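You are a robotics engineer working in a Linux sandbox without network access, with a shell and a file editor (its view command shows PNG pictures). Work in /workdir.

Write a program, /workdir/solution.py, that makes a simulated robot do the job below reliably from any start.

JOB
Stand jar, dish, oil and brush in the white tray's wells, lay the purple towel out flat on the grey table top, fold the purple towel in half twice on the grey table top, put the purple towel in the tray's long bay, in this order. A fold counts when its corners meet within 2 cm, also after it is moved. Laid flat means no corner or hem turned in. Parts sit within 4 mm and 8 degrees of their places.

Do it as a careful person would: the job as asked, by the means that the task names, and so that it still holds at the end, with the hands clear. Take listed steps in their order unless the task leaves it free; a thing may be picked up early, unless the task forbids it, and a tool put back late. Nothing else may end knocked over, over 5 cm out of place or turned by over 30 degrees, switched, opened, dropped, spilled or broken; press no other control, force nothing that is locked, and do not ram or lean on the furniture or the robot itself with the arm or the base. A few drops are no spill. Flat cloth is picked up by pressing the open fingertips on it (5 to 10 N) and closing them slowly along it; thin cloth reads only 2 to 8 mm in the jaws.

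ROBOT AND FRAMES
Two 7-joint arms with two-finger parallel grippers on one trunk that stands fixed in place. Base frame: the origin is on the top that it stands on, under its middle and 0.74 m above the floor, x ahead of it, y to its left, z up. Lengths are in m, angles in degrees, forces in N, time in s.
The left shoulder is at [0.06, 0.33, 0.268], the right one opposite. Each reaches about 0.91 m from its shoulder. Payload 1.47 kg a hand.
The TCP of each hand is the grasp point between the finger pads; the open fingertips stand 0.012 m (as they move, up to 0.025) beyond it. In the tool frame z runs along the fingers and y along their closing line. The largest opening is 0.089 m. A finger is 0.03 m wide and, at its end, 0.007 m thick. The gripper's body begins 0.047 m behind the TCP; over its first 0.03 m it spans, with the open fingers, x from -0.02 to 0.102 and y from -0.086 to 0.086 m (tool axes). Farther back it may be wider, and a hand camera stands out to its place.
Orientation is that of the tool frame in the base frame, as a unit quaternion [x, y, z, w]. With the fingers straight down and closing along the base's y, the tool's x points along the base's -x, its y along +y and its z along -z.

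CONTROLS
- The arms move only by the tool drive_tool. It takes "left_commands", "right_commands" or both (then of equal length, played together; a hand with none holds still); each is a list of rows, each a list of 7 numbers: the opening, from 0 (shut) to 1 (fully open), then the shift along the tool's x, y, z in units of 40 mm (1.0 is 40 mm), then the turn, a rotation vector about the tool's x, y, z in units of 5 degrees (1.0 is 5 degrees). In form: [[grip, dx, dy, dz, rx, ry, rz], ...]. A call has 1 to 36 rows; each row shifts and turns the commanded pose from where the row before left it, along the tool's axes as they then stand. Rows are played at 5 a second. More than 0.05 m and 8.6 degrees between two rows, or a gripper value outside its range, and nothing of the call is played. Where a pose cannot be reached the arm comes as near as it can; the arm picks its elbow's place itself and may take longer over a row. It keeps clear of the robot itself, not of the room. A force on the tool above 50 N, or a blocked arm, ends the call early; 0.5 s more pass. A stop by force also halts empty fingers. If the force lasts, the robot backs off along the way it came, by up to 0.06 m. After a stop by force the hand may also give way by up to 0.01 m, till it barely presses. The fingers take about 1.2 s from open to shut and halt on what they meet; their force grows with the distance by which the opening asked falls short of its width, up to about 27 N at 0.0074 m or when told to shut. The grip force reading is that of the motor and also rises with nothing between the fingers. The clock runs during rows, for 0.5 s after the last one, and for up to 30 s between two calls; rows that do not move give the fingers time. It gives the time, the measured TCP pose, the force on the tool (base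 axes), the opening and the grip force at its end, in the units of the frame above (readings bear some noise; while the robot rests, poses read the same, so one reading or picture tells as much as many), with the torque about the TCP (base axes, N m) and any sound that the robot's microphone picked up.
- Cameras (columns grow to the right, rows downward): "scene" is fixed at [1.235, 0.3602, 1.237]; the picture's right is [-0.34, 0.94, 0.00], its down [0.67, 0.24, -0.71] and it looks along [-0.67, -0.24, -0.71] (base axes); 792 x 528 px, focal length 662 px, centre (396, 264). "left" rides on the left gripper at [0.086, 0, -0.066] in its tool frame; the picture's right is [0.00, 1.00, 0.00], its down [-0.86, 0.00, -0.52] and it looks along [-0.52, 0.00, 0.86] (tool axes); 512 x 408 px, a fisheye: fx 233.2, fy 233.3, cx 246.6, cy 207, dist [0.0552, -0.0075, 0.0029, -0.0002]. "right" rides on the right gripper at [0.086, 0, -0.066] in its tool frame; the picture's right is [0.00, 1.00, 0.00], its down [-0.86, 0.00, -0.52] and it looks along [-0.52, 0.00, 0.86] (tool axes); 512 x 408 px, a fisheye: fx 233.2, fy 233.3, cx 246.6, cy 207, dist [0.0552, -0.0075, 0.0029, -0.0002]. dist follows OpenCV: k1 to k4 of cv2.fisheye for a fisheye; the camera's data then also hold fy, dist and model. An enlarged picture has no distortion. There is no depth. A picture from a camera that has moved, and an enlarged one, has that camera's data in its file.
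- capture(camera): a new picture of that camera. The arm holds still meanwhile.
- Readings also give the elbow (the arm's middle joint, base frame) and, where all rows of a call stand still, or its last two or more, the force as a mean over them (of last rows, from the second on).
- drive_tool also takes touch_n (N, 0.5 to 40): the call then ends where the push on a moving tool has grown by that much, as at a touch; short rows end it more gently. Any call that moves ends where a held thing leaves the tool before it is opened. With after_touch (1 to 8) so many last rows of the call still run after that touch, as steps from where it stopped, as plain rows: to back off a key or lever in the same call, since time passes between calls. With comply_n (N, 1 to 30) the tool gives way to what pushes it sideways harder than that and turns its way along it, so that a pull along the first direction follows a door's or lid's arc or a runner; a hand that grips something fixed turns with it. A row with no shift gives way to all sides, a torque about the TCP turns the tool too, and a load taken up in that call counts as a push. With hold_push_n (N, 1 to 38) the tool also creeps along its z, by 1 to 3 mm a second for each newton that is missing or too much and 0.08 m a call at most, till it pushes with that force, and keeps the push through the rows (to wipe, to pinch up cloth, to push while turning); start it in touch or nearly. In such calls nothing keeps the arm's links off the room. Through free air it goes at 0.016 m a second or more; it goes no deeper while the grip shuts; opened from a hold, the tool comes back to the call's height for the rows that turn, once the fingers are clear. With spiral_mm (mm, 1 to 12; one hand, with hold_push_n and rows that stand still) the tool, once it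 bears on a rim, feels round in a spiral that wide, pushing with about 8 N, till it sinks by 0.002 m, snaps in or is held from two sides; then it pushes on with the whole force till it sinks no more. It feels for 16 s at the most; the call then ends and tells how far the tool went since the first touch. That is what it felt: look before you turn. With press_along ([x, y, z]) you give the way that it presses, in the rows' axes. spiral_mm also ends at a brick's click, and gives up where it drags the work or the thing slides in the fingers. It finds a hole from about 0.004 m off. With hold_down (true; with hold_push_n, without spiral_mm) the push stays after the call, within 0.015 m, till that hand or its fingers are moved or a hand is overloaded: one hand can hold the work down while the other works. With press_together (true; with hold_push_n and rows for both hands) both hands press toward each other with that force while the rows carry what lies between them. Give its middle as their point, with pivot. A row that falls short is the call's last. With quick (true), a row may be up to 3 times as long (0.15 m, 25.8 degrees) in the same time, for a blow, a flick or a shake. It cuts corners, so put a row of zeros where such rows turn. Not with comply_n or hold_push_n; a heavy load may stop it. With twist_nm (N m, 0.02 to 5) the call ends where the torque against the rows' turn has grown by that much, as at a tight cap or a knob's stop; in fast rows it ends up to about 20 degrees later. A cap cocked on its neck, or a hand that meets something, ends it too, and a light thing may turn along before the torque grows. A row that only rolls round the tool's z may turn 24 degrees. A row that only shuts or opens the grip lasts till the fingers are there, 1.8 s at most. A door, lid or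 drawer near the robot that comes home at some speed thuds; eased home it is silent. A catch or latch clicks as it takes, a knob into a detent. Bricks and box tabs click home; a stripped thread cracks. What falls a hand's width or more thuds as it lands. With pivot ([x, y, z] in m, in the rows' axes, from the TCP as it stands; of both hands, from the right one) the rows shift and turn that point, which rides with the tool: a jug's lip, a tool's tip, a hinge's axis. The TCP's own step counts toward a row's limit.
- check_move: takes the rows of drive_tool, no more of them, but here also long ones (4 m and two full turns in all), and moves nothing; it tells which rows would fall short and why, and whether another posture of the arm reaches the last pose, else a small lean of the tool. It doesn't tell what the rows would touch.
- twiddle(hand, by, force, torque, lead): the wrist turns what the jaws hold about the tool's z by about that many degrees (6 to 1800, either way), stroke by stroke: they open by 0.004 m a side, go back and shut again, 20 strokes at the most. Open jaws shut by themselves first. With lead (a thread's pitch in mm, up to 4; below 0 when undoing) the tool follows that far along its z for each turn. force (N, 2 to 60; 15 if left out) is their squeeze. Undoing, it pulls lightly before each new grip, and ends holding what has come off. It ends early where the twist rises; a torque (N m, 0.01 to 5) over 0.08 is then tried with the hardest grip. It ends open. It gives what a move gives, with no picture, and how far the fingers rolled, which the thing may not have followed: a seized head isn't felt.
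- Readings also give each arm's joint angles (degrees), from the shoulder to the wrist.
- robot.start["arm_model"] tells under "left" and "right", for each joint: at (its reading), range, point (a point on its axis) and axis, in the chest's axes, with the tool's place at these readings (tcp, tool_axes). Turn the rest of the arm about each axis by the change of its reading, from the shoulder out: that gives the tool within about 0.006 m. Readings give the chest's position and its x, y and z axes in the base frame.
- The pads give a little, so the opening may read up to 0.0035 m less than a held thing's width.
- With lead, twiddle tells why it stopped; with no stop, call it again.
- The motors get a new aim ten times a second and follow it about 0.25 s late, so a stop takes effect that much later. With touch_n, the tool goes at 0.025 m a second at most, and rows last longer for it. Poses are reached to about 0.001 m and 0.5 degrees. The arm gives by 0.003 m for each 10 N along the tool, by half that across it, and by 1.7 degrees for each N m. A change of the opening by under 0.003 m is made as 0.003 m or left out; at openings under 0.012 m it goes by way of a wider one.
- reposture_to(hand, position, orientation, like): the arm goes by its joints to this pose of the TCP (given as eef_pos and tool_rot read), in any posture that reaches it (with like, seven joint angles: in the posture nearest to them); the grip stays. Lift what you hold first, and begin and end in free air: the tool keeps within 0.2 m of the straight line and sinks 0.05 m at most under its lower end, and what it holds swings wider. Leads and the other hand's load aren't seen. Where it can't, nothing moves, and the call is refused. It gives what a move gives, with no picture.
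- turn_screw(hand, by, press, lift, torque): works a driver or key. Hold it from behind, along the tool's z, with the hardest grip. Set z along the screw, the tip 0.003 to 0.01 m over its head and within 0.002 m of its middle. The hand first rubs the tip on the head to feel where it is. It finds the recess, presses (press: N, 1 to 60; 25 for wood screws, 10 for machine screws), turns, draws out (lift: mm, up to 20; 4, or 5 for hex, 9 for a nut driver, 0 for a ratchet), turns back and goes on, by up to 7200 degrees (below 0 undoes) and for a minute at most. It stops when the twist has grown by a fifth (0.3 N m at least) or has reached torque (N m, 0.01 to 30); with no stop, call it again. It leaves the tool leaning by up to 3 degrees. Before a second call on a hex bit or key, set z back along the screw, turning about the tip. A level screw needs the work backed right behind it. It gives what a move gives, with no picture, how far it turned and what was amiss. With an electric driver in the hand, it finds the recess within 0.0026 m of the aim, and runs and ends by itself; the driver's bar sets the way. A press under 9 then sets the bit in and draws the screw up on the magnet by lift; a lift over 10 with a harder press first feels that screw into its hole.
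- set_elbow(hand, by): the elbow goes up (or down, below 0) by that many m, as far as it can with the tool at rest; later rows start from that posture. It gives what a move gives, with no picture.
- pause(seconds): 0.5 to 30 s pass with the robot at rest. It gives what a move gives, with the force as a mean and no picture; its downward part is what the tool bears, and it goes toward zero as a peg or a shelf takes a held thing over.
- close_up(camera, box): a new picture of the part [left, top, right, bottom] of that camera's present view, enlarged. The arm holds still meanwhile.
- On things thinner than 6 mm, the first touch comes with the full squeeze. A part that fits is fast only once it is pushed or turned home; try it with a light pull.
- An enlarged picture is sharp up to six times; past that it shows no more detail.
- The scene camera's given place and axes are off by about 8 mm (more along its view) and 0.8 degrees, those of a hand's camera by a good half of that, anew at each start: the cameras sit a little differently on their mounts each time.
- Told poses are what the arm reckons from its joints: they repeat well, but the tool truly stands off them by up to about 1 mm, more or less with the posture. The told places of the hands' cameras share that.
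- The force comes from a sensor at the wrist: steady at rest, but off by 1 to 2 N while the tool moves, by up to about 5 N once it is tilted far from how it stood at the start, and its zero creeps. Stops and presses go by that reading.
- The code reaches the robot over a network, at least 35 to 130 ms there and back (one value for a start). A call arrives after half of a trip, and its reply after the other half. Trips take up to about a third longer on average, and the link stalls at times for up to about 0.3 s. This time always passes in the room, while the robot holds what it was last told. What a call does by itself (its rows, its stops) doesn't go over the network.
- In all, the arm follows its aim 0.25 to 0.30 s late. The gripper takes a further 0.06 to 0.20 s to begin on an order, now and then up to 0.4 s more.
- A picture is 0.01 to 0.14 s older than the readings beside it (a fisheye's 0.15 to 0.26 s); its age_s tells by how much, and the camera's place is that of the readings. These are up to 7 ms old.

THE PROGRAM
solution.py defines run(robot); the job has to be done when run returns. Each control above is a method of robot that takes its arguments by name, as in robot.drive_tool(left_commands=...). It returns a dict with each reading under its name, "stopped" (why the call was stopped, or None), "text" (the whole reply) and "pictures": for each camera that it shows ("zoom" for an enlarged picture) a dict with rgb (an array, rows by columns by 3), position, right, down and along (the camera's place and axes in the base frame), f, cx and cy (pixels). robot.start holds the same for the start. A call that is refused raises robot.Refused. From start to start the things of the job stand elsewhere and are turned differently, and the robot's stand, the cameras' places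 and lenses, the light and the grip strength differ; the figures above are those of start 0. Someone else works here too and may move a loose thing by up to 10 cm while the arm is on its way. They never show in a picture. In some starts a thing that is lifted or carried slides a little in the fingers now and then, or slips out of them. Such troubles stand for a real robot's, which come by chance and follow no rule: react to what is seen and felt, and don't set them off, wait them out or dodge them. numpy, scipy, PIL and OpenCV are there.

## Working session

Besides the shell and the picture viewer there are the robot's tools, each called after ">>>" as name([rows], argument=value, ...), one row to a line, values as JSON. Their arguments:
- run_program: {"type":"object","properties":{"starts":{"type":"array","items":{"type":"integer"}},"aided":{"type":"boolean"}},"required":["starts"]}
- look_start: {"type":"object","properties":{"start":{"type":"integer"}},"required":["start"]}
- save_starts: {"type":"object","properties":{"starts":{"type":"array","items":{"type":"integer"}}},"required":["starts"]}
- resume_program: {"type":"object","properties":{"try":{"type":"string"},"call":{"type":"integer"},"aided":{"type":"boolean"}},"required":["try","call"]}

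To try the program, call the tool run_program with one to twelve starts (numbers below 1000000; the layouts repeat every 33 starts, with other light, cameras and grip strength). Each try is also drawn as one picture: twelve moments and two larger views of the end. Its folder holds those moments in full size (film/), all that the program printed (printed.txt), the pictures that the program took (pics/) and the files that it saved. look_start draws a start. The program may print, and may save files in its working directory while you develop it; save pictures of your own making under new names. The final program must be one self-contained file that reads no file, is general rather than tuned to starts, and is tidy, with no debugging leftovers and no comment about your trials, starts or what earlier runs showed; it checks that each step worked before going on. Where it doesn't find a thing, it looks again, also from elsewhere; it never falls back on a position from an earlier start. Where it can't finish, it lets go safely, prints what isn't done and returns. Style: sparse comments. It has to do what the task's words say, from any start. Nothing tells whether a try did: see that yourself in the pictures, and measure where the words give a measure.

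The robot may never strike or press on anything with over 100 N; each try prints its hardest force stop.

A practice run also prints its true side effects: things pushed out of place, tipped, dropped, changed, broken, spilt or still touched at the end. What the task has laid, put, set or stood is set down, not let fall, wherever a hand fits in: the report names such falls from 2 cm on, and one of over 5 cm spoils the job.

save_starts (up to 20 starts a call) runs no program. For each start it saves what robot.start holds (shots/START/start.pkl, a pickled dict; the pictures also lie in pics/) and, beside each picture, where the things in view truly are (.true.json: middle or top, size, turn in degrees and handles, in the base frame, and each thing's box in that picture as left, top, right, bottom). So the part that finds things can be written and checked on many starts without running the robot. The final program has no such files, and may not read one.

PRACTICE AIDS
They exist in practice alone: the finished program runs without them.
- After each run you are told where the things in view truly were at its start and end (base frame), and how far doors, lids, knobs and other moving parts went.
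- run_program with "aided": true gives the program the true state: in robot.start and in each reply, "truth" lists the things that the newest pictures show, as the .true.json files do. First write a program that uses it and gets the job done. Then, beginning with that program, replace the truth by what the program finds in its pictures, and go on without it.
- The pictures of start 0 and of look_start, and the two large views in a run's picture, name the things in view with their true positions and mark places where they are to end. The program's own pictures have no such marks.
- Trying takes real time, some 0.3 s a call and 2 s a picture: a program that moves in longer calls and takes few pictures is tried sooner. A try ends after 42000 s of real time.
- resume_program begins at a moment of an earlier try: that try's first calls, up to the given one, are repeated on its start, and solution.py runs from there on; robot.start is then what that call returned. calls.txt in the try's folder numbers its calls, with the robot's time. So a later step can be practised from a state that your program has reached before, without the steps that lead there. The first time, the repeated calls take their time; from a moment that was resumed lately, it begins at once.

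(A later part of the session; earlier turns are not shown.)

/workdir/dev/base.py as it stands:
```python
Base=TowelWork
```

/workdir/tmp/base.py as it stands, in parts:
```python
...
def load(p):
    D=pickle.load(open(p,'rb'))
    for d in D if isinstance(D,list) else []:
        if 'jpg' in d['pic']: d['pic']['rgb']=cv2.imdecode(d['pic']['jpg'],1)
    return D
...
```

```bash
cd /workdir; cat dev/grips.py dev/rec.py dev/e22.py dev/e23.py dev/mk.sh; cat tmp/tv.py tmp/t_shape.py tmp/base.py
```

```text
# ---------------------------------------------------------------- grips

def box_points(low, high, step):
    axes = [np.linspace(a, b, int(np.ceil((b - a) / step)) + 1) for a, b in zip(low, high)]
    points = np.stack(np.meshgrid(*axes), -1).reshape(-1, 3)
    return points[(np.isclose(points, low) | np.isclose(points, high)).any(1)]


HAND_BODY = np.vstack([box_points(*b) for b in (
    ((-0.02, -0.053, -0.08), (0.032, 0.053, -0.047), 0.014), ((-0.038, -0.053, -0.16), (0.039, 0.053, -0.08), 0.027),
    ((-0.058, -0.018, -0.12), (-0.038, 0.018, -0.085), 0.02), ((0.077, -0.014, -0.102), (0.114, 0.014, -0.068), 0.015),
    ((-0.04, -0.04, -0.3), (0.04, 0.04, -0.16), 0.04))])


def finger_points(width):
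    half, tip = width / 2, tip_reach(width)
    knuckle = vec(0, 0.053 + 0.42 * width, -0.04 - 0.33 * width)
    link = np.linspace(vec(0, half + 0.013, tip - 0.045), knuckle, 5)
    one = np.vstack([box_points((-0.016, half, tip - 0.012), (0.016, half + 0.007, tip), 0.008),
                     box_points((-0.016, half, tip - 0.045), (0.016, half + 0.013, tip - 0.012), 0.013)]
                    + [link + vec(x, 0, 0) for x in (-0.018, 0, 0.018)])
    return np.vstack([one, one * vec(1, -1, 1)])


class Room:
    """What a hand has to keep clear of."""

    grid = Grid(TABLE[0], TABLE[1], 0.004)

    def __init__(self):
        self.board = np.zeros(self.grid.shape, bool)
        self.cloth = np.zeros(self.grid.shape, bool)
        self.things = {name: Thing(name) for name in WELLS}

    def learn(self, views):
        for mask, material, z in ((self.board, "board", BOARD_TOP), (self.cloth, "towel", 0.015)):
            points = self.grid.points(z)
            seen = [v.sees(points, 2) & ~v.behind_hand(points) for v in views]
            votes = sum(v.sample(points, v.chance[material]) * s for v, s in zip(views, seen))
            mask[sum(seen) > 0] = (votes > 0.45 * sum(seen))[sum(seen) > 0]
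            mask[:] = ndimage.binary_opening(mask, iterations=2)
        self.board[:] = filled_hull(self.board)

    def survey(self, tray):
        """Prepares the heights of what lies flat, and the distances from the towel's edge."""
        spots = off_tray(tray, self.grid.points(0))
        self.floor = BOARD_TOP * ndimage.binary_dilation(self.board)
        self.floor[(np.abs(spots) < TRAY_HALF + 0.004).all(-1)] = TRAY_TOP
        self.floor[((spots > BAY[0] + 0.004) & (spots < BAY[1] - 0.004)).all(-1)] = BAY_FLOOR
        self.off_cloth = self.grid.cell * (ndimage.distance_transform_edt(~self.cloth) if self.cloth.any() else 99)
        self.off_cloth = self.off_cloth - self.grid.cell * ndimage.distance_transform_edt(self.cloth)

    def read(self, layer, points):
        j, i = np.moveaxis(np.round(self.grid.cells(points)).astype(int), -1, 0)
        return layer[i.clip(0, layer.shape[0] - 1), j.clip(0, layer.shape[1] - 1)]

    def above_floor(self, points):
        return (points[..., 2] - self.read(self.floor, points)).min(-1)

    def gaps(self, points, but=None):
        """How far these points stay from anything rigid, and from the towel."""
        rigid = [np.linalg.norm(points[..., :2] - s, axis=-1) - np.where(points[..., 2] < 0.02, 0.065, 0.052)
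                 for s in SHOULDER.values()]
        rigid += [t.distance(points) for t in self.things.values() if t.foot is not None and t is not but]
        inside = self.read(self.off_cloth, points)
        soft = np.maximum(inside, points[..., 2] - np.clip(0.015 - inside, 0.015, 0.055))
        return np.min(rigid, axis=(0, -1)), soft.min(-1)


def filled_hull(mask):
    labels, n = ndimage.label(ndimage.binary_closing(mask, iterations=8))
    if n == 0:
        return mask
    part = np.argwhere(mask & (labels == 1 + np.argmax(np.bincount(labels.ravel())[1:])))
    box = cv2.boxPoints(cv2.minAreaRect(part[:, ::-1].astype(np.float32)))
    return cv2.fillConvexPoly(np.zeros(mask.shape, np.uint8), np.round(box).astype(np.int32), 1) > 0


class Grip:
    """A hand's pose on a thing, with the thing's foot and axis in the tool's frame once it is held."""

    def __init__(self, hand, thing, p, R, opening, over_foot=0.0, score=0.0):
        self.hand, self.thing, self.p, self.R, self.opening = hand, thing, p, R, opening
        self.over_foot, self.score = over_foot, score
        self.axis = unit((thing.axis @ R) * vec(1, 0, 1))
        self.foot = ((thing.middle - p) @ R) * vec(1, 0, 1) - self.axis * thing.height / 2

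    def pose_for(self, foot, axis, heading):
        """The tool's pose that brings the thing to a place; the axis lies in the heading's upright plane."""
        now = np.arctan2(axis[:2] @ way(heading), axis[2])
        lean = np.degrees(np.arctan2(self.axis[0], -self.axis[2]) - now)
        R = tool(heading, wrap(lean), heading)
        return foot - R @ self.foot, R


def plan_grip(room, hand, thing, near=None):
    """The best grip, if asked close to an earlier one; those count more that let the thing be stood up."""
    low, high, width = GRIP_BANDS[thing.name]
    band = thing.foot + np.linspace(low, high, 16)[:, None] * thing.axis
    shifts = np.array([(u, 0, v) for u in np.arange(-0.015, 0.016, 0.003) for v in np.arange(-0.034, 0.016, 0.002)])
    shut = np.vstack([HAND_BODY, finger_points(width)])
    first = bearing(thing.axis) if not thing.stands else radial(hand, thing.foot)
    found = []
    for heading in first + np.arange(0, 360, 10):
        for lean in (0, 8, -8, 15, -15, 22, -22, 29, -29, 35, -35, 42, -42, 50, 57, 64):
            R = tool(heading, lean, heading)
            skew = abs(R[:, 1] @ thing.axis)
            pitch = np.degrees(np.arccos(-R[:, 2] @ thing.axis))
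            if near and Rotation.from_matrix(near.R.T @ R).magnitude() > 0.3:
                continue
            if skew > 0.37 or plain_posture(hand, band[8] - 0.012 * R[:, 2], R)[1] < -4:
                continue
            p = band.mean(0) + shifts @ R.T
            seen = (band - p[:, None]) @ R
            held = ((np.abs(seen[..., 0]) < 0.015) & (np.abs(seen[..., 2] - 0.003) < 0.021)).mean(1) * (high - low)
            above = (p - thing.foot) @ thing.axis + (shut @ (thing.axis @ R)).min()
            palm = ((thing.points() @ R[:, 2]).min() - p @ R[:, 2]) + 0.047
            ok = (held > 0.009) & (p[:, 2] + (shut @ R[2]).min() > 0.002) & (palm > 0.005)
            worth = np.minimum(held, 0.024) * 600 - 150 * np.abs(seen[:, 8, 0]) + 18 * (above > 0.003)
            for k in np.flatnonzero(ok)[np.argsort(-worth[ok])]:
                if room.above_floor(p[k] + shut @ R.T) > 0.0015:
                    found.append((worth[k] - 12 * skew - (pitch / 40) ** 2 - abs(lean) / 30, p[k], R, above[k], skew))
                    break
    best = None
    for worth, p, R, above, skew in sorted(found, key=lambda f: -f[0]):
        if best and worth < best.score:
            break
        spare = min(plain_posture(hand, p + UP * z, R)[1] for z in (0, HOVER))
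        for play in (0.022, 0.012) if spare > 0 else ():
            opening = min(2 * thing.radius + play + skew * thing.height / 2, FULL_OPEN)
            rigid, soft = room.gaps(p + np.vstack([HAND_BODY, finger_points(opening)]) @ R.T, thing)
            score = worth - 100 * (0.022 - play) - max(0.014 - rigid, 0) * 900 - max(0.006 - soft, 0) * 500
            score -= max(10 - spare, 0) * 0.8
            if rigid > 0.002 and (not best or score > best.score):
                best = Grip(hand, thing, p, R, opening, above, score)
    return best


def plan_place(room, grip, upright):
    """A free spot in the middle of the table, to stand the held thing on or to lay it down the handy way round."""
    hand, thing = grip.hand, grip.thing
    hull = np.vstack([HAND_BODY, finger_points(grip.opening)])
    options = []
    for spot in (vec(x, y) for x in np.arange(0.24, 0.53, 0.04) for y in np.arange(-0.18, 0.11, 0.04)):
        around = np.array([at(spot + r * way(a), 0.005) for a in range(0, 360, 30) for r in (0, 0.03, 0.055)])
        free = min(*room.gaps(around, thing), 0.04)
        if free < 0.005 or room.above_floor(around) < 0.004 or not in_reach("left", at(spot, 0.15), tool(0)):
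            continue
        for heading in radial(hand, spot) + np.arange(-160, 161, 20):
            axis = UP if upright else unit(at(way(heading) * np.sign(grip.axis[0]), 0))
            askew = 0 if upright else abs(wrap(bearing(axis) - radial(hand, spot)))
            foot = at(spot, 0) if upright else at(spot, thing.radius) - axis * thing.height / 2
            p, R = grip.pose_for(foot, axis, heading)
            spare = min(plain_posture(hand, p + UP * z, R)[1] for z in (0, HOVER))
            score = 400 * free + min(spare, 15) / 3 - 12 * np.linalg.norm(spot - (0.42, -0.04)) - askew / 12
            score -= abs(wrap(heading - split(grip.R)[0])) / 90
            if spare > 3:
                options.append((score, p, R, foot, axis))
    best = (-np.inf, None)
    for score, p, R, foot, axis in sorted(options, key=lambda o: -o[0])[:150]:
        score -= 900 * max(0.02 - min(room.gaps(p + hull @ R.T, thing)), -room.above_floor(p + hull @ R.T), 0)
        if score > best[0] and best_arc(hand, (grip.p, grip.R), (p, R))[1] > 0:
            best = (score, (p, R, foot, axis))
    if best[1] is None:
        raise Failed(f"there is no free spot for the {thing.name}")
    return best[1]
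import pickle, traceback, time
T0=time.time()
np.set_printoptions(precision=4, suppress=True, linewidth=250)
LOG=open('log.txt','w')
def log(*a): print(*a,file=LOG,flush=True)
TN={'jar':'hand cream jar','dish':'dappen dish','oil':'cuticle oil bottle','brush':'dust brush'}
def mm(x): return np.round(np.asarray(x)*1000).astype(int).tolist()
class Rec(Base):
    D=[]; tag=''; T={}; n=0; limit=1e9
    def now(self): return '[%d %.0fs %.0fm]'%(self.n,self.state['time'],(time.time()-T0)/60)
    def call(self,name,**a):
        if self.state['time']>self.limit: raise RuntimeError('time limit')
        try: o=super().call(name,**a)
        except self.robot.Refused as e:
            log('!! refused',self.now(),name,e); raise
        finally: Rec.n+=1
        if (o.get('stopped') and 'changed by as much' not in o['stopped']) or 'leant' in o['text'] or 'short' in o['text']: log('!!',self.now(),name,(o.get('stopped') or '')[:110],[l for l in o['text'].split('\n') if 'leant' in l or 'short' in l])
        if name in('capture','close_up'):
            for t in o.get('truth') or []: self.T[t['name']]=t
            pic=dict(list(o['pictures'].values())[0]); pic['jpg']=cv2.imencode('.jpg',pic.pop('rgb'),[1,96,cv2.IMWRITE_JPEG_SAMPLING_FACTOR,0x111111])[1]
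            self.D.append(dict(tag=self.tag,n=self.n,cam=a['camera'],pic=pic,truth=o.get('truth'),state={k:v for k,v in self.state.items() if k not in('truth','text','arm_model')},fix=self.fix.get(a['camera']),tray=self.tray))
        return o
    def tagged(self,tag,f,*a,**k):
        old,self.tag=self.tag,tag
        try: return f(*a,**k)
        finally: self.tag=old
    def err(self,th):
        t=self.T.get(TN[th.name])
        return '%s e%s tilt %.0f/%s'%(th.name,mm(th.middle-t['centre']),np.degrees(np.arccos(th.axis[2])),t['tilt']) if t and th.foot is not None else th.name+' %s'%(th.foot is not None and mm(th.middle))
    def calibrate(self,h):
        super().calibrate(h); log('calibrated',self.now(),h,repr(self.fix[h]))
    def move_tray(self,goal,*a,**k):
        r=self.tagged('tray',super().move_tray,goal,*a,**k); log('tray',self.now(),self.tray,'from',r); return r
    def survey(self,hand,xy):
        self.tagged('items',super().survey,hand,xy)
        log('survey',self.now(),xy[:2],*['| '+self.err(t)+' %.2f'%t.match(t.views,t.foot[None],t.axis[None])[0] for t in self.loose() if t.views])
    def still_there(self,hand,th):
        ok=self.tagged('hover',super().still_there,hand,th)
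        log(' hover',ok,self.err(th),bool(th.views) and '%.2f'%th.match(th.views[-1:],th.foot[None],th.axis[None])[0]); return ok
    def shut_on(self,g):
        ok=super().shut_on(g); hd=split(g.R)[0]
        if g.score or not ok: log(' shut',self.now(),g.hand,g.thing.name,ok,'w %.1f'%(self.width(g.hand)*1000),'sc %.0f hd %.0f lean %.0f pitch %.0f'%(g.score,hd,np.degrees(np.arcsin(g.R[:2,2]@way(hd))),np.degrees(np.arctan2(g.axis[0],-g.axis[2]))),'dz %.1f'%((self.pos(g.hand)-g.p)[2]*1000))
        return ok
    def carry(self,g,p,R):
        ok=super().carry(g,p,R)
        if g.score or not ok: log(' carried',ok,mm(p),'hd %.0f'%split(R)[0],'miss',mm(self.pos(g.hand)-p),'j',np.round(self.state[g.hand+'_joint angles']))
        return ok
    def check_wells(self):
        self.tagged('wells',super().check_wells); log('wells',self.now(),self.tray,'empty',self.empty_wells,*['| '+self.err(t) for n,t in self.room.things.items() if n not in self.empty_wells][-1:])
    def put_back(self,g): log('!! put back'); super().put_back(g)
    def tt(self):
        t=self.T.get('purple towel')
        if not t: return ''
        C=np.array(t['own_corners']); return 'TRUE %s top %d open %.2f spread %.0f'%(mm(C),t['top_z']*1000,t['lies_open'],1000*np.linalg.norm(C[:,None,:2]-C[None,:,:2],axis=-1).max())
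    def outline(self,*a,**k):
        s=self.tagged('towel',super().outline,*a,**k); self.D[-1]['z']=s.z
        if s.area>0.003: log('outline',self.now(),'whole',s.whole,'area %.2f'%(s.area/SHORT/LONG),'size',mm(s.frame()[3]),'sides',mm(s.sides()),'dent',mm(s.dent()),'corners',[(*mm(c.p),round(float(c.flaw),1)) for c in s.corners()[:5]],'\n      ',self.tt())
        return s
    def unmoved(self,h,s):
        ok=self.tagged('unmoved',super().unmoved,h,s)
        if not ok: log('!! moved',self.now(),h,self.tt())
        return ok
    def pinch(self,P,*a,**k):
        ok=super().pinch(P,*a,**k); log(' pinch',self.now(),ok,*['%s %s hd %.0f w %.1f dz %.0f'%(h,mm(p.edge),p.heading,self.width(h)*1000,(self.pos(h)-p.pose(0)[0])[2]*1000) for h,p in P.items()]); return ok
    def move_cloth(self,P,s):
        ok=super().move_cloth(P,s); log(' moved cloth',self.now(),ok,*['%s w %.1f miss %s'%(h,self.width(h)*1000,mm(self.pos(h)-P[h][-1][0])) for h in P]); return ok
    def lay(self,*a):
        r=super().lay(*a); log(' laid',a,r); return r
    def scene(self,box=(130,230,470,490)): self.tagged('scene',self.call,'close_up',camera='scene',box=list(box))
    def save(self): pickle.dump(self.D,open('views.pkl','wb'))
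_ta=tray_agrees
def tray_agrees(*a):
    r=_ta(*a); log(' agrees %.2f'%r); return r
def run(robot):
    A=Rec(robot); A.limit=1000
    try:
        A.find_tray(); A.calibrate('left'); A.calibrate('right')
        home=A.move_tray(TRAY_TO_FILL)
        try: A.fill_wells(); log('WELLS DONE',A.now())
        except Exception: log(traceback.format_exc()[-600:]); print('wells failed')
        A.limit=A.state['time']+700
        A.move_tray(TRAY_ASIDE)
        A.room.survey(A.tray)
        for k in range(4):
            s=A.see_towel()
            if s.is_flat(): break
            A.flatten(s,k); A.hands_off()
        log('FLAT',A.now(),s.is_flat())
        if s.is_flat():
            A.fold_once(s); A.hands_off(); s=A.see_towel(0.008); log('ONCE',A.now())
            A.fold_again(s); A.hands_off(); s=A.see_towel(0.014); log('TWICE',A.now())
            A.move_tray(vec(max(s.middle[0],0.38),0.28,0))
            s=A.see_towel(0.014); A.stow(s); A.hands_off(); s=A.see_towel(0.018); log('STOWED',A.now())
            A.move_tray(home); A.see_towel(0.018); A.check_wells(); A.park('left')
    except Exception:
        log(traceback.format_exc()); print('EXC',traceback.format_exc()[-100:])
    finally: A.save()
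def stereo(A,xy,z=0.25,half=150):
    V=[A.tagged('stereo',A.look,'right',xy+vec(0,s),z,0,at(xy,0.02),half) for s in (-0.07,0.07)]
def near(s,p): return min(s.corners(),key=lambda c:np.linalg.norm(c.p-p[:2]))
def run(robot):
    A=Rec(robot); A.limit=700
    try:
        A.find_tray(); A.calibrate('left'); A.calibrate('right')
        A.move_tray(TRAY_ASIDE); A.room.survey(A.tray)
        A.towel=vec(0.46,-0.36); s=A.see_towel(); stereo(A,s.middle,0.25,110)
        C=np.array(A.T['purple towel']['own_corners']); a,b=near(s,C[1]),near(s,C[2])
        P=Pinch.at_corner('right',a,b.p)
        ok=A.pinch({'right':P},s,check=False); A.tagged('unmoved',A.shot,'right')
        goal=vec(0.52,max(b.p[1]+0.35,-0.14)); along=unit(b.p-goal)
        hd=P.heading+wrap(bearing(along)-bearing(a.edge_to(b.p)[0]))
        path=[(A.pos('right')+UP*0.015,A.rot('right')),tips_at((P.held+goal)/2+vec(0.02,0),0.02,tool((P.heading+hd)/2)),tips_at(goal,0.015,tool(hd)),tips_at(goal+vec(0,0.01),0.009,tool(hd))]
        A.move_cloth({'right':path},0.1); A.release(['right'],0.04)
        A.towel=(goal+b.p)/2-vec(0.04,0); s=A.see_towel(); stereo(A,s.middle)
        C=np.array(A.T['purple towel']['own_corners']); a,b=near(s,C[1]),near(s,C[2]); log('pairs',[(mm(p.p),mm(q.p)) for p,q in s.long_edge()])
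        pinches={'left':Pinch.at_corner('left',a,b.p),'right':Pinch.at_corner('right',b,a.p)}
        log('possible',[p.possible(h) for h,p in pinches.items()])
        if A.pinch(pinches,s): A.spread(pinches)
        A.hands_off(); s=A.see_towel(); stereo(A,s.middle,0.3,180); log('FLAT',s.is_flat())
    except Exception:
        log(traceback.format_exc()); print('EXC',traceback.format_exc()[-100:])
    finally: A.save()
#!/bin/bash
cd /workdir; cat "$@" > solution.py; python3 -c "import ast;ast.parse(open('solution.py').read())"; date
# usage: tv.py rundir [tags] [cols] [scale] [from n] [to n] ; draws towel views with outline and true corners
exec(open('/workdir/tmp/base.py').read())
def arg(i,d): return type(d)(sys.argv[i]) if len(sys.argv)>i else d
ims=[]
for r in arg(1,'').split(','):
  for d in load('/workdir/runs/%s/views.pkl'%r):
    if d['tag'] in arg(2,'towel').split(',') and arg(5,0)<=d['n']<=arg(6,99999):
        v=mkview(d,d['fix'] if d['fix'] is not None else np.zeros(6)); im=np.ascontiguousarray(v.rgb[...,::-1]); T=tr(d,'purple towel')
        if T:
            for k,p in enumerate(v.project(np.array(T['own_corners']))):
                p=tuple(p.clip(-999,999).astype(int).tolist()); cv2.circle(im,p,2,(0,255,255),-1); cv2.putText(im,str(k),(p[0]+3,p[1]-3),0,0.5,(0,255,255),1)
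        im=cv2.resize(im,(int(512*arg(4,0.75)),int(408*arg(4,0.75))),interpolation=cv2.INTER_AREA); cv2.putText(im,'%s %d %s'%(r[9:],d['n'],d['cam']),(3,14),0,0.5,(0,255,0),1); ims.append(im)
c=arg(3,5)
while len(ims)%c: ims.append(ims[0]*0)
cv2.imwrite('/workdir/tmp/a.jpg',np.vstack([np.hstack(ims[i:i+c]) for i in range(0,len(ims),c)]))
exec(open('/workdir/tmp/base.py').read())
def rep(name,ds):
    t=time.time(); s=Shape([classify(fv(d),vec(0.41,0.42,-90)) for d in ds],0.004); cs=s.corners(); T=tr(ds[-1],'purple towel'); C=np.array(T['own_corners'])
    def lab(c):
        e=np.linalg.norm(C[:,:2]-c.p,axis=1); k=e.argmin(); return '%s%.1f'%('[%d z%d e%d]'%(k,C[k,2]*1000,e[k]*1000) if e[k]<0.012 else 'x',c.flaw)
    print(name,s.whole,'%.2f'%s.cover,*[lab(c) for c in cs[:7]],'%.1fs'%(time.time()-t))
for r in (0,3,11,21):
    D=[d for d in load('/workdir/runs/043_start%d/views.pkl'%r) if d['tag']=='stereo']
    for i in range(0,len(D)-1,2): rep('%d/%d'%(r,D[i]['n']),D[i:i+2])
import pickle,glob,sys,time
exec(open('/workdir/dev/motion.py').read()); exec(open('/workdir/dev/cam.py').read())
np.set_printoptions(precision=4, suppress=True, linewidth=200)
def load(p):
    D=pickle.load(open(p,'rb'))
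    for d in D if isinstance(D,list) else []:
        if 'jpg' in d['pic']: d['pic']['rgb']=cv2.imdecode(d['pic']['jpg'],1)
    return D
def tr(d,n):
    for t in d.get('truth') or []:
        if t['name']==n: return t
exec(open('/workdir/dev/tray.py').read())
def mkview(d,fix=np.zeros(6)):
    h=d['cam']; S=d['state']
    return View(d['pic'],fix,None if h=='scene' else (Rotation.from_quat(S[h+'_tool_rot']).as_matrix(),S[h+'_grip_width']))
NAMES={'jar':'hand cream jar','dish':'dappen dish','oil':'cuticle oil bottle','brush':'dust brush'}
def truths(D):
    T={}
    for d in D:
        for t in d.get('truth') or []: T.setdefault(t['name'],t)
    return T
def fv(d): return mkview(d,d['fix'])
exec(open('/workdir/dev/colours.py').read()); exec(open('/workdir/dev/things.py').read())
TRAY0=vec(0.39,0.25,0)
exec(open('/workdir/dev/grips.py').read())
AM=load('/workdir/shots/0/start.pkl')['arm_model']
def fk(h,j):
    m=AM[h]; R=np.eye(3); t=np.zeros(3); pts=[]
    for a0,a,pt,ax in zip(m['at'],j,m['point'],m['axis']):
        pt=np.array(pt); pts.append(R@pt+t+vec(0,0,0.268)); Q=turn(np.radians(a-a0)*np.array(ax)); t=t+R@(pt-Q@pt); R=R@Q
    return np.array(pts+[R@np.array(m['tcp'])+t+vec(0,0,0.268)])
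exec(open('/workdir/dev/towel.py').read())
```

```bash
cd /workdir; cat runs/043_start3/log.txt | cut -c1-330; python3 tmp/tv.py 043_start3,043_start11 towel,stereo 5 0.75; python3 tmp/t_shape.py
```

```text
calibrated [16 26s 1m] left array([-0.0017,  0.0048,  0.0057,  0.0003,  0.0046, -0.0031])
calibrated [29 47s 1m] right array([ 0.0038, -0.0038, -0.0063,  0.0023, -0.0017,  0.0056])
tray [45 79s 2m] [  0.4124   0.4224 -89.7878] from [   0.358     0.2901 -176.3704]
outline [49 86s 2m] whole True area 0.28 size [197, 237] sides [129, 195, 184, 132] dent 36 corners [(576, -265, 0.8), (445, -410, 2.0), (357, -217, 2.6), (537, -210, 2.7), (359, -365, 2.8)] 
       TRUE [[372, -222, 27], [578, -267, 4], [447, -412, 3], [449, -222, 7]] top 53 open 0.27 spread 211
 pinch [60 106s 3m] True right [557, -280] hd 38 w 6.1 dz -2
 moved cloth [62 109s 3m] True right w 4.5 miss [-3, 1, -4]
outline [69 118s 4m] whole True area 0.37 size [188, 354] sides [92, 351, 71, 320] dent 80 corners [(345, -190, 0.9), (484, -374, 1.1), (528, -23, 2.3), (458, -42, 2.6), (395, -360, 2.8)] 
       TRUE [[348, -193, 13], [531, -25, 3], [486, -376, 3], [443, -204, 3]] top 65 open 0.38 spread 354
pairs [([528, -23], [484, -374])]
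possible [True, True]
 pinch [85 141s 5m] True left [530, -47] hd -85 w 3.2 dz 2 right [489, -350] hd 80 w 4.8 dz -2
 moved cloth [86 144s 5m] True left w 2.9 miss [-1, 2, -6] right w 4.8 miss [-2, 0, -4]
 moved cloth [88 151s 5m] True left w 2.9 miss [2, -1, 1] right w 4.8 miss [0, 1, -1]
 laid (0.364, 0.24500000000000002, 1) 0.36140136836087516
outline [97 164s 6m] whole True area 0.99 size [281, 427] sides [263, 402, 271, 416] dent 12 corners [(573, 195, 0.8), (584, -211, 1.0), (319, -223, 1.2), (300, 195, 1.3)] 
       TRUE [[300, 196, 3], [577, 193, 8], [588, -206, 3], [318, -223, 3]] top 10 open 1.00 spread 495
FLAT False
0/52 True 0.27 [1 z4 e1]1.0 [2 z3 e0]1.5 x3.8 x3.9 [3 z7 e3]4.2 x4.4 x4.5 0.8s
0/72 True 0.32 [2 z3 e2]1.4 [1 z3 e1]1.9 x3.6 x4.3 x4.6 0.7s
0/95 True 0.31 [2 z3 e2]1.2 [1 z3 e2]1.8 x2.7 x3.5 0.6s
3/52 True 0.27 [1 z4 e2]0.8 [2 z3 e1]1.2 x3.5 [3 z7 e4]3.9 x4.0 x4.1 x4.6 0.6s
3/72 True 0.37 [2 z3 e2]1.0 [1 z3 e2]1.7 [0 z13 e5]1.7 x3.2 x3.4 x3.6 0.6s
3/100 True 0.99 [1 z8 e3]1.0 [3 z3 e2]1.2 [0 z3 e2]1.8 [2 z3 e2]1.8 0.7s
11/52 True 0.26 [1 z4 e1]0.8 [2 z3 e2]1.7 x3.7 [3 z7 e5]3.7 x3.7 x4.0 x4.5 0.6s
11/72 True 0.35 [2 z3 e2]1.3 [1 z8 e1]2.0 x3.5 x3.7 [0 z24 e8]4.0 x4.1 x4.1 0.7s
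11/100 True 0.98 [0 z3 e4]1.4 [1 z6 e3]1.5 [2 z3 e3]1.6 [3 z3 e8]1.7 0.6s
21/52 True 0.26 [1 z4 e2]1.0 [2 z3 e0]1.1 x3.4 [3 z7 e3]3.4 x3.5 x3.5 x4.5 0.7s
21/72 True 0.32 [2 z3 e1]1.5 [1 z26 e6]4.2 x4.5 x4.7 0.7s
21/95 True 0.32 [2 z3 e2]1.2 [1 z13 e6]2.1 [0 z34 e11]3.6 0.7s
```

View /workdir/tmp/a.jpg

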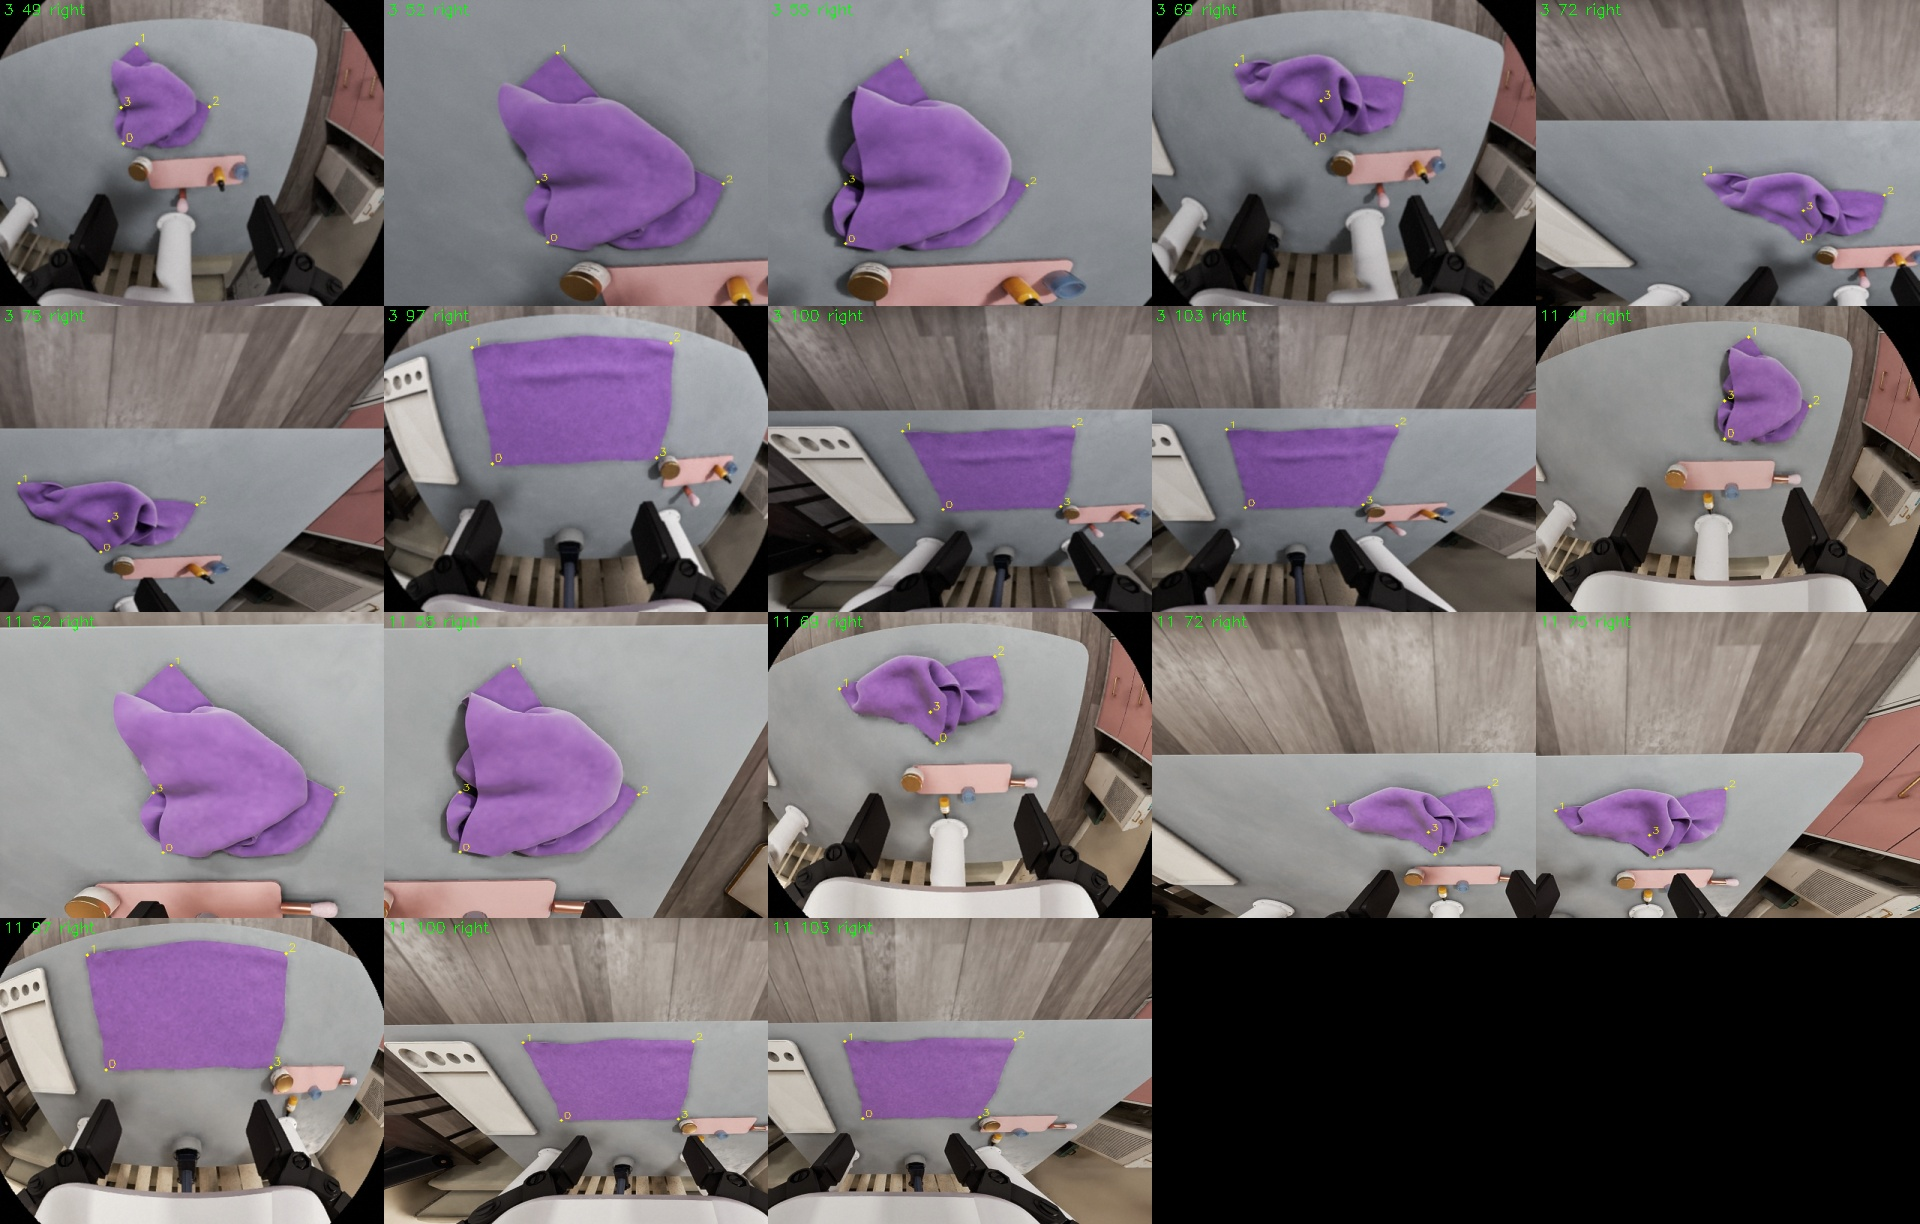

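```bash
cd /workdir; cat runs/043_start21/log.txt runs/043_start0/log.txt | cut -c1-250; python3 tmp/tv.py 043_start0,043_start21 towel,stereo 4 0.95 50 80
python3 - <<'E'
import json,glob,numpy as np
for s in range(33):
    f=glob.glob('/workdir/shots/%d/pics/*scene*.true.json'%s)[0]; T=json.load(open(f))
    T=T if isinstance(T,list) else T.get('things',T)
    if s==0: print([t['name'] for t in T])
    b=[t for t in T if 'board' in t['name']]; w=[t for t in T if 'towel' in t['name']][0]
    C=np.array(w['own_corners'])
    print(s,[ (np.round(x.get('centre',x.get('top')),3).tolist(),x.get('turn')) for x in b][:1],np.round(C[1:3,:2],3).tolist())
E
```

```text
calibrated [16 26s 1m] left array([-0.0091, -0.0014, -0.0054, -0.0007, -0.0002, -0.009 ])
calibrated [29 47s 1m] right array([ 0.0054,  0.0017,  0.0014, -0.0012,  0.0005, -0.013 ])
tray [45 78s 2m] [  0.4101   0.4196 -89.7871] from [   0.347     0.2673 -161.1482]
outline [49 86s 2m] whole True area 0.27 size [195, 221] sides [198, 210, 147, 92] dent 23 corners [(595, -410, 0.7), (578, -365, 2.1), (402, -306, 2.4), (359, -444, 2.6), (426, -509, 2.7)] 
       TRUE [[414, -306, 27], [597, -412, 4], [428, -510, 3], [487, -330, 7]] top 53 open 0.27 spread 211
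 pinch [60 106s 3m] True right [573, -419] hd 21 w 6.4 dz -2
 moved cloth [62 109s 3m] True right w 4.4 miss [0, 0, -4]
outline [69 119s 4m] whole True area 0.33 size [173, 361] sides [93, 353, 18, 342] dent 80 corners [(517, -441, 1.2), (372, -284, 1.5), (516, -82, 2.3), (427, -426, 2.8), (483, -101, 4.3)] 
       TRUE [[386, -287, 35], [520, -96, 26], [519, -441, 3], [466, -264, 3]] top 68 open 0.33 spread 345
pairs [([516, -82], [517, -441])]
possible [True, True]
!! moved [83 136s 4m] left TRUE [[385, -288, 34], [511, -121, 4], [519, -441, 4], [465, -263, 3]] top 66 open 0.32 spread 320
 pinch [83 136s 4m] False left [523, -105] hd -72 w 48.3 dz -1 right [522, -417] hd 79 w 48.1 dz -2
outline [92 150s 5m] whole True area 0.33 size [174, 345] sides [94, 338, 36, 316] dent 76 corners [(517, -441, 1.1), (369, -289, 1.3), (513, -100, 1.5), (425, -426, 2.7), (464, -126, 2.9)] 
       TRUE [[384, -288, 34], [518, -102, 13], [519, -441, 3], [465, -263, 3]] top 66 open 0.33 spread 339
FLAT False
calibrated [16 27s 1m] left array([-0.0056, -0.001 ,  0.0118, -0.0024, -0.0007, -0.001 ])
calibrated [29 49s 1m] right array([ 0.002 ,  0.003 ,  0.0072, -0.0006, -0.0041,  0.0108])
tray [45 79s 2m] [  0.4075   0.4202 -89.4706] from [  0.3123   0.2381 -98.1956]
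outline [49 88s 2m] whole True area 0.27 size [201, 223] sides [209, 186, 150, 94] dent 43 corners [(602, -333, 1.9), (476, -477, 2.4), (392, -437, 2.5), (386, -289, 2.6), (577, -287, 3.0)] 
       TRUE [[400, -291, 27], [607, -330, 4], [480, -478, 3], [477, -289, 7]] top 53 open 0.27 spread 211
 pinch [60 108s 3m] True right [584, -347] hd 38 w 6.8 dz -2
 moved cloth [62 112s 3m] True right w 4.8 miss [-2, 0, -4]
outline [69 122s 4m] whole True area 0.32 size [174, 339] sides [92, 328, 46, 308] dent 77 corners [(375, -276, 1.1), (529, -419, 1.3), (525, -88, 2.2), (437, -411, 2.7), (468, -114, 3.0)] 
       TRUE [[390, -279, 36], [526, -86, 3], [531, -421, 3], [463, -246, 3]] top 69 open 0.33 spread 335
pairs []
possible [True, True]
!! moved [83 139s 4m] left TRUE [[390, -279, 36], [525, -86, 3], [531, -421, 3], [463, -246, 3]] top 69 open 0.32 spread 335
 pinch [83 139s 4m] False left [527, -112] hd -85 w 48.5 dz -2 right [531, -395] hd 85 w 47.9 dz -1
outline [92 154s 5m] whole True area 0.32 size [174, 340] sides [94, 331, 43, 310] dent 78 corners [(373, -277, 1.2), (529, -420, 1.3), (523, -87, 2.1), (436, -411, 2.6), (465, -117, 3.0)] 
       TRUE [[390, -279, 36], [524, -86, 3], [531, -421, 3], [463, -246, 3]] top 69 open 0.32 spread 335
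FLAT False
['manicure tray', 'hand cream jar', 'dappen dish', 'cuticle oil bottle', 'dust brush', 'purple towel', 'grey table top', "tray's long bay"]
0 [] [[0.607, -0.33], [0.48, -0.478]]
1 [([0.265, -0.37, 0.003], None)] [[0.61, -0.367], [0.471, -0.505]]
2 [([0.263, -0.373, 0.003], None)] [[0.603, -0.349], [0.461, -0.484]]
3 [] [[0.578, -0.267], [0.447, -0.412]]
4 [] [[0.57, -0.274], [0.472, -0.444]]
5 [([0.25, -0.36, 0.003], None)] [[0.571, -0.348], [0.454, -0.505]]
6 [] [[0.609, -0.349], [0.462, -0.478]]
7 [([0.242, -0.37, 0.003], None)] [[0.585, -0.331], [0.501, -0.508]]
8 [([0.265, -0.37, 0.003], None)] [[0.574, -0.303], [0.46, -0.461]]
9 [([0.26, -0.381, 0.003], None)] [[0.605, -0.331], [0.488, -0.488]]
10 [] [[0.59, -0.395], [0.448, -0.53]]
11 [([0.272, -0.368, 0.003], None)] [[0.596, -0.411], [0.463, -0.554]]
12 [([0.261, -0.364, 0.003], None)] [[0.597, -0.37], [0.446, -0.495]]
13 [([0.275, -0.377, 0.003], None)] [[0.573, -0.336], [0.497, -0.516]]
14 [] [[0.607, -0.389], [0.45, -0.506]]
15 [([0.282, -0.358, 0.003], None)] [[0.589, -0.307], [0.456, -0.45]]
16 [([0.276, -0.356, 0.003], None)] [[0.59, -0.423], [0.436, -0.544]]
17 [([0.265, -0.37, 0.003], None)] [[0.597, -0.339], [0.486, -0.499]]
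18 [([0.275, -0.367, 0.003], None)] [[0.606, -0.413], [0.443, -0.521]]
19 [] [[0.608, -0.326], [0.493, -0.483]]
20 [([0.263, -0.345, 0.003], None)] [[0.599, -0.291], [0.487, -0.451]]
21 [] [[0.597, -0.412], [0.428, -0.51]]
22 [] [[0.604, -0.355], [0.485, -0.51]]
23 [] [[0.578, -0.29], [0.5, -0.469]]
24 [([0.265, -0.37, 0.003], None)] [[0.559, -0.282], [0.471, -0.456]]
25 [([0.273, -0.373, 0.003], None)] [[0.603, -0.366], [0.486, -0.523]]
26 [([0.254, -0.372, 0.003], None)] [[0.611, -0.27], [0.474, -0.409]]
27 [([0.277, -0.352, 0.003], None)] [[0.565, -0.258], [0.448, -0.415]]
28 [([0.268, -0.357, 0.003], None)] [[0.591, -0.321], [0.447, -0.453]]
29 [] [[0.589, -0.334], [0.493, -0.504]]
30 [([0.265, -0.37, 0.003], None)] [[0.616, -0.292], [0.496, -0.447]]
31 [([0.267, -0.372, 0.003], None)] [[0.572, -0.307], [0.447, -0.457]]
32 [([0.27, -0.376, 0.003], None)] [[0.592, -0.394], [0.453, -0.53]]
```

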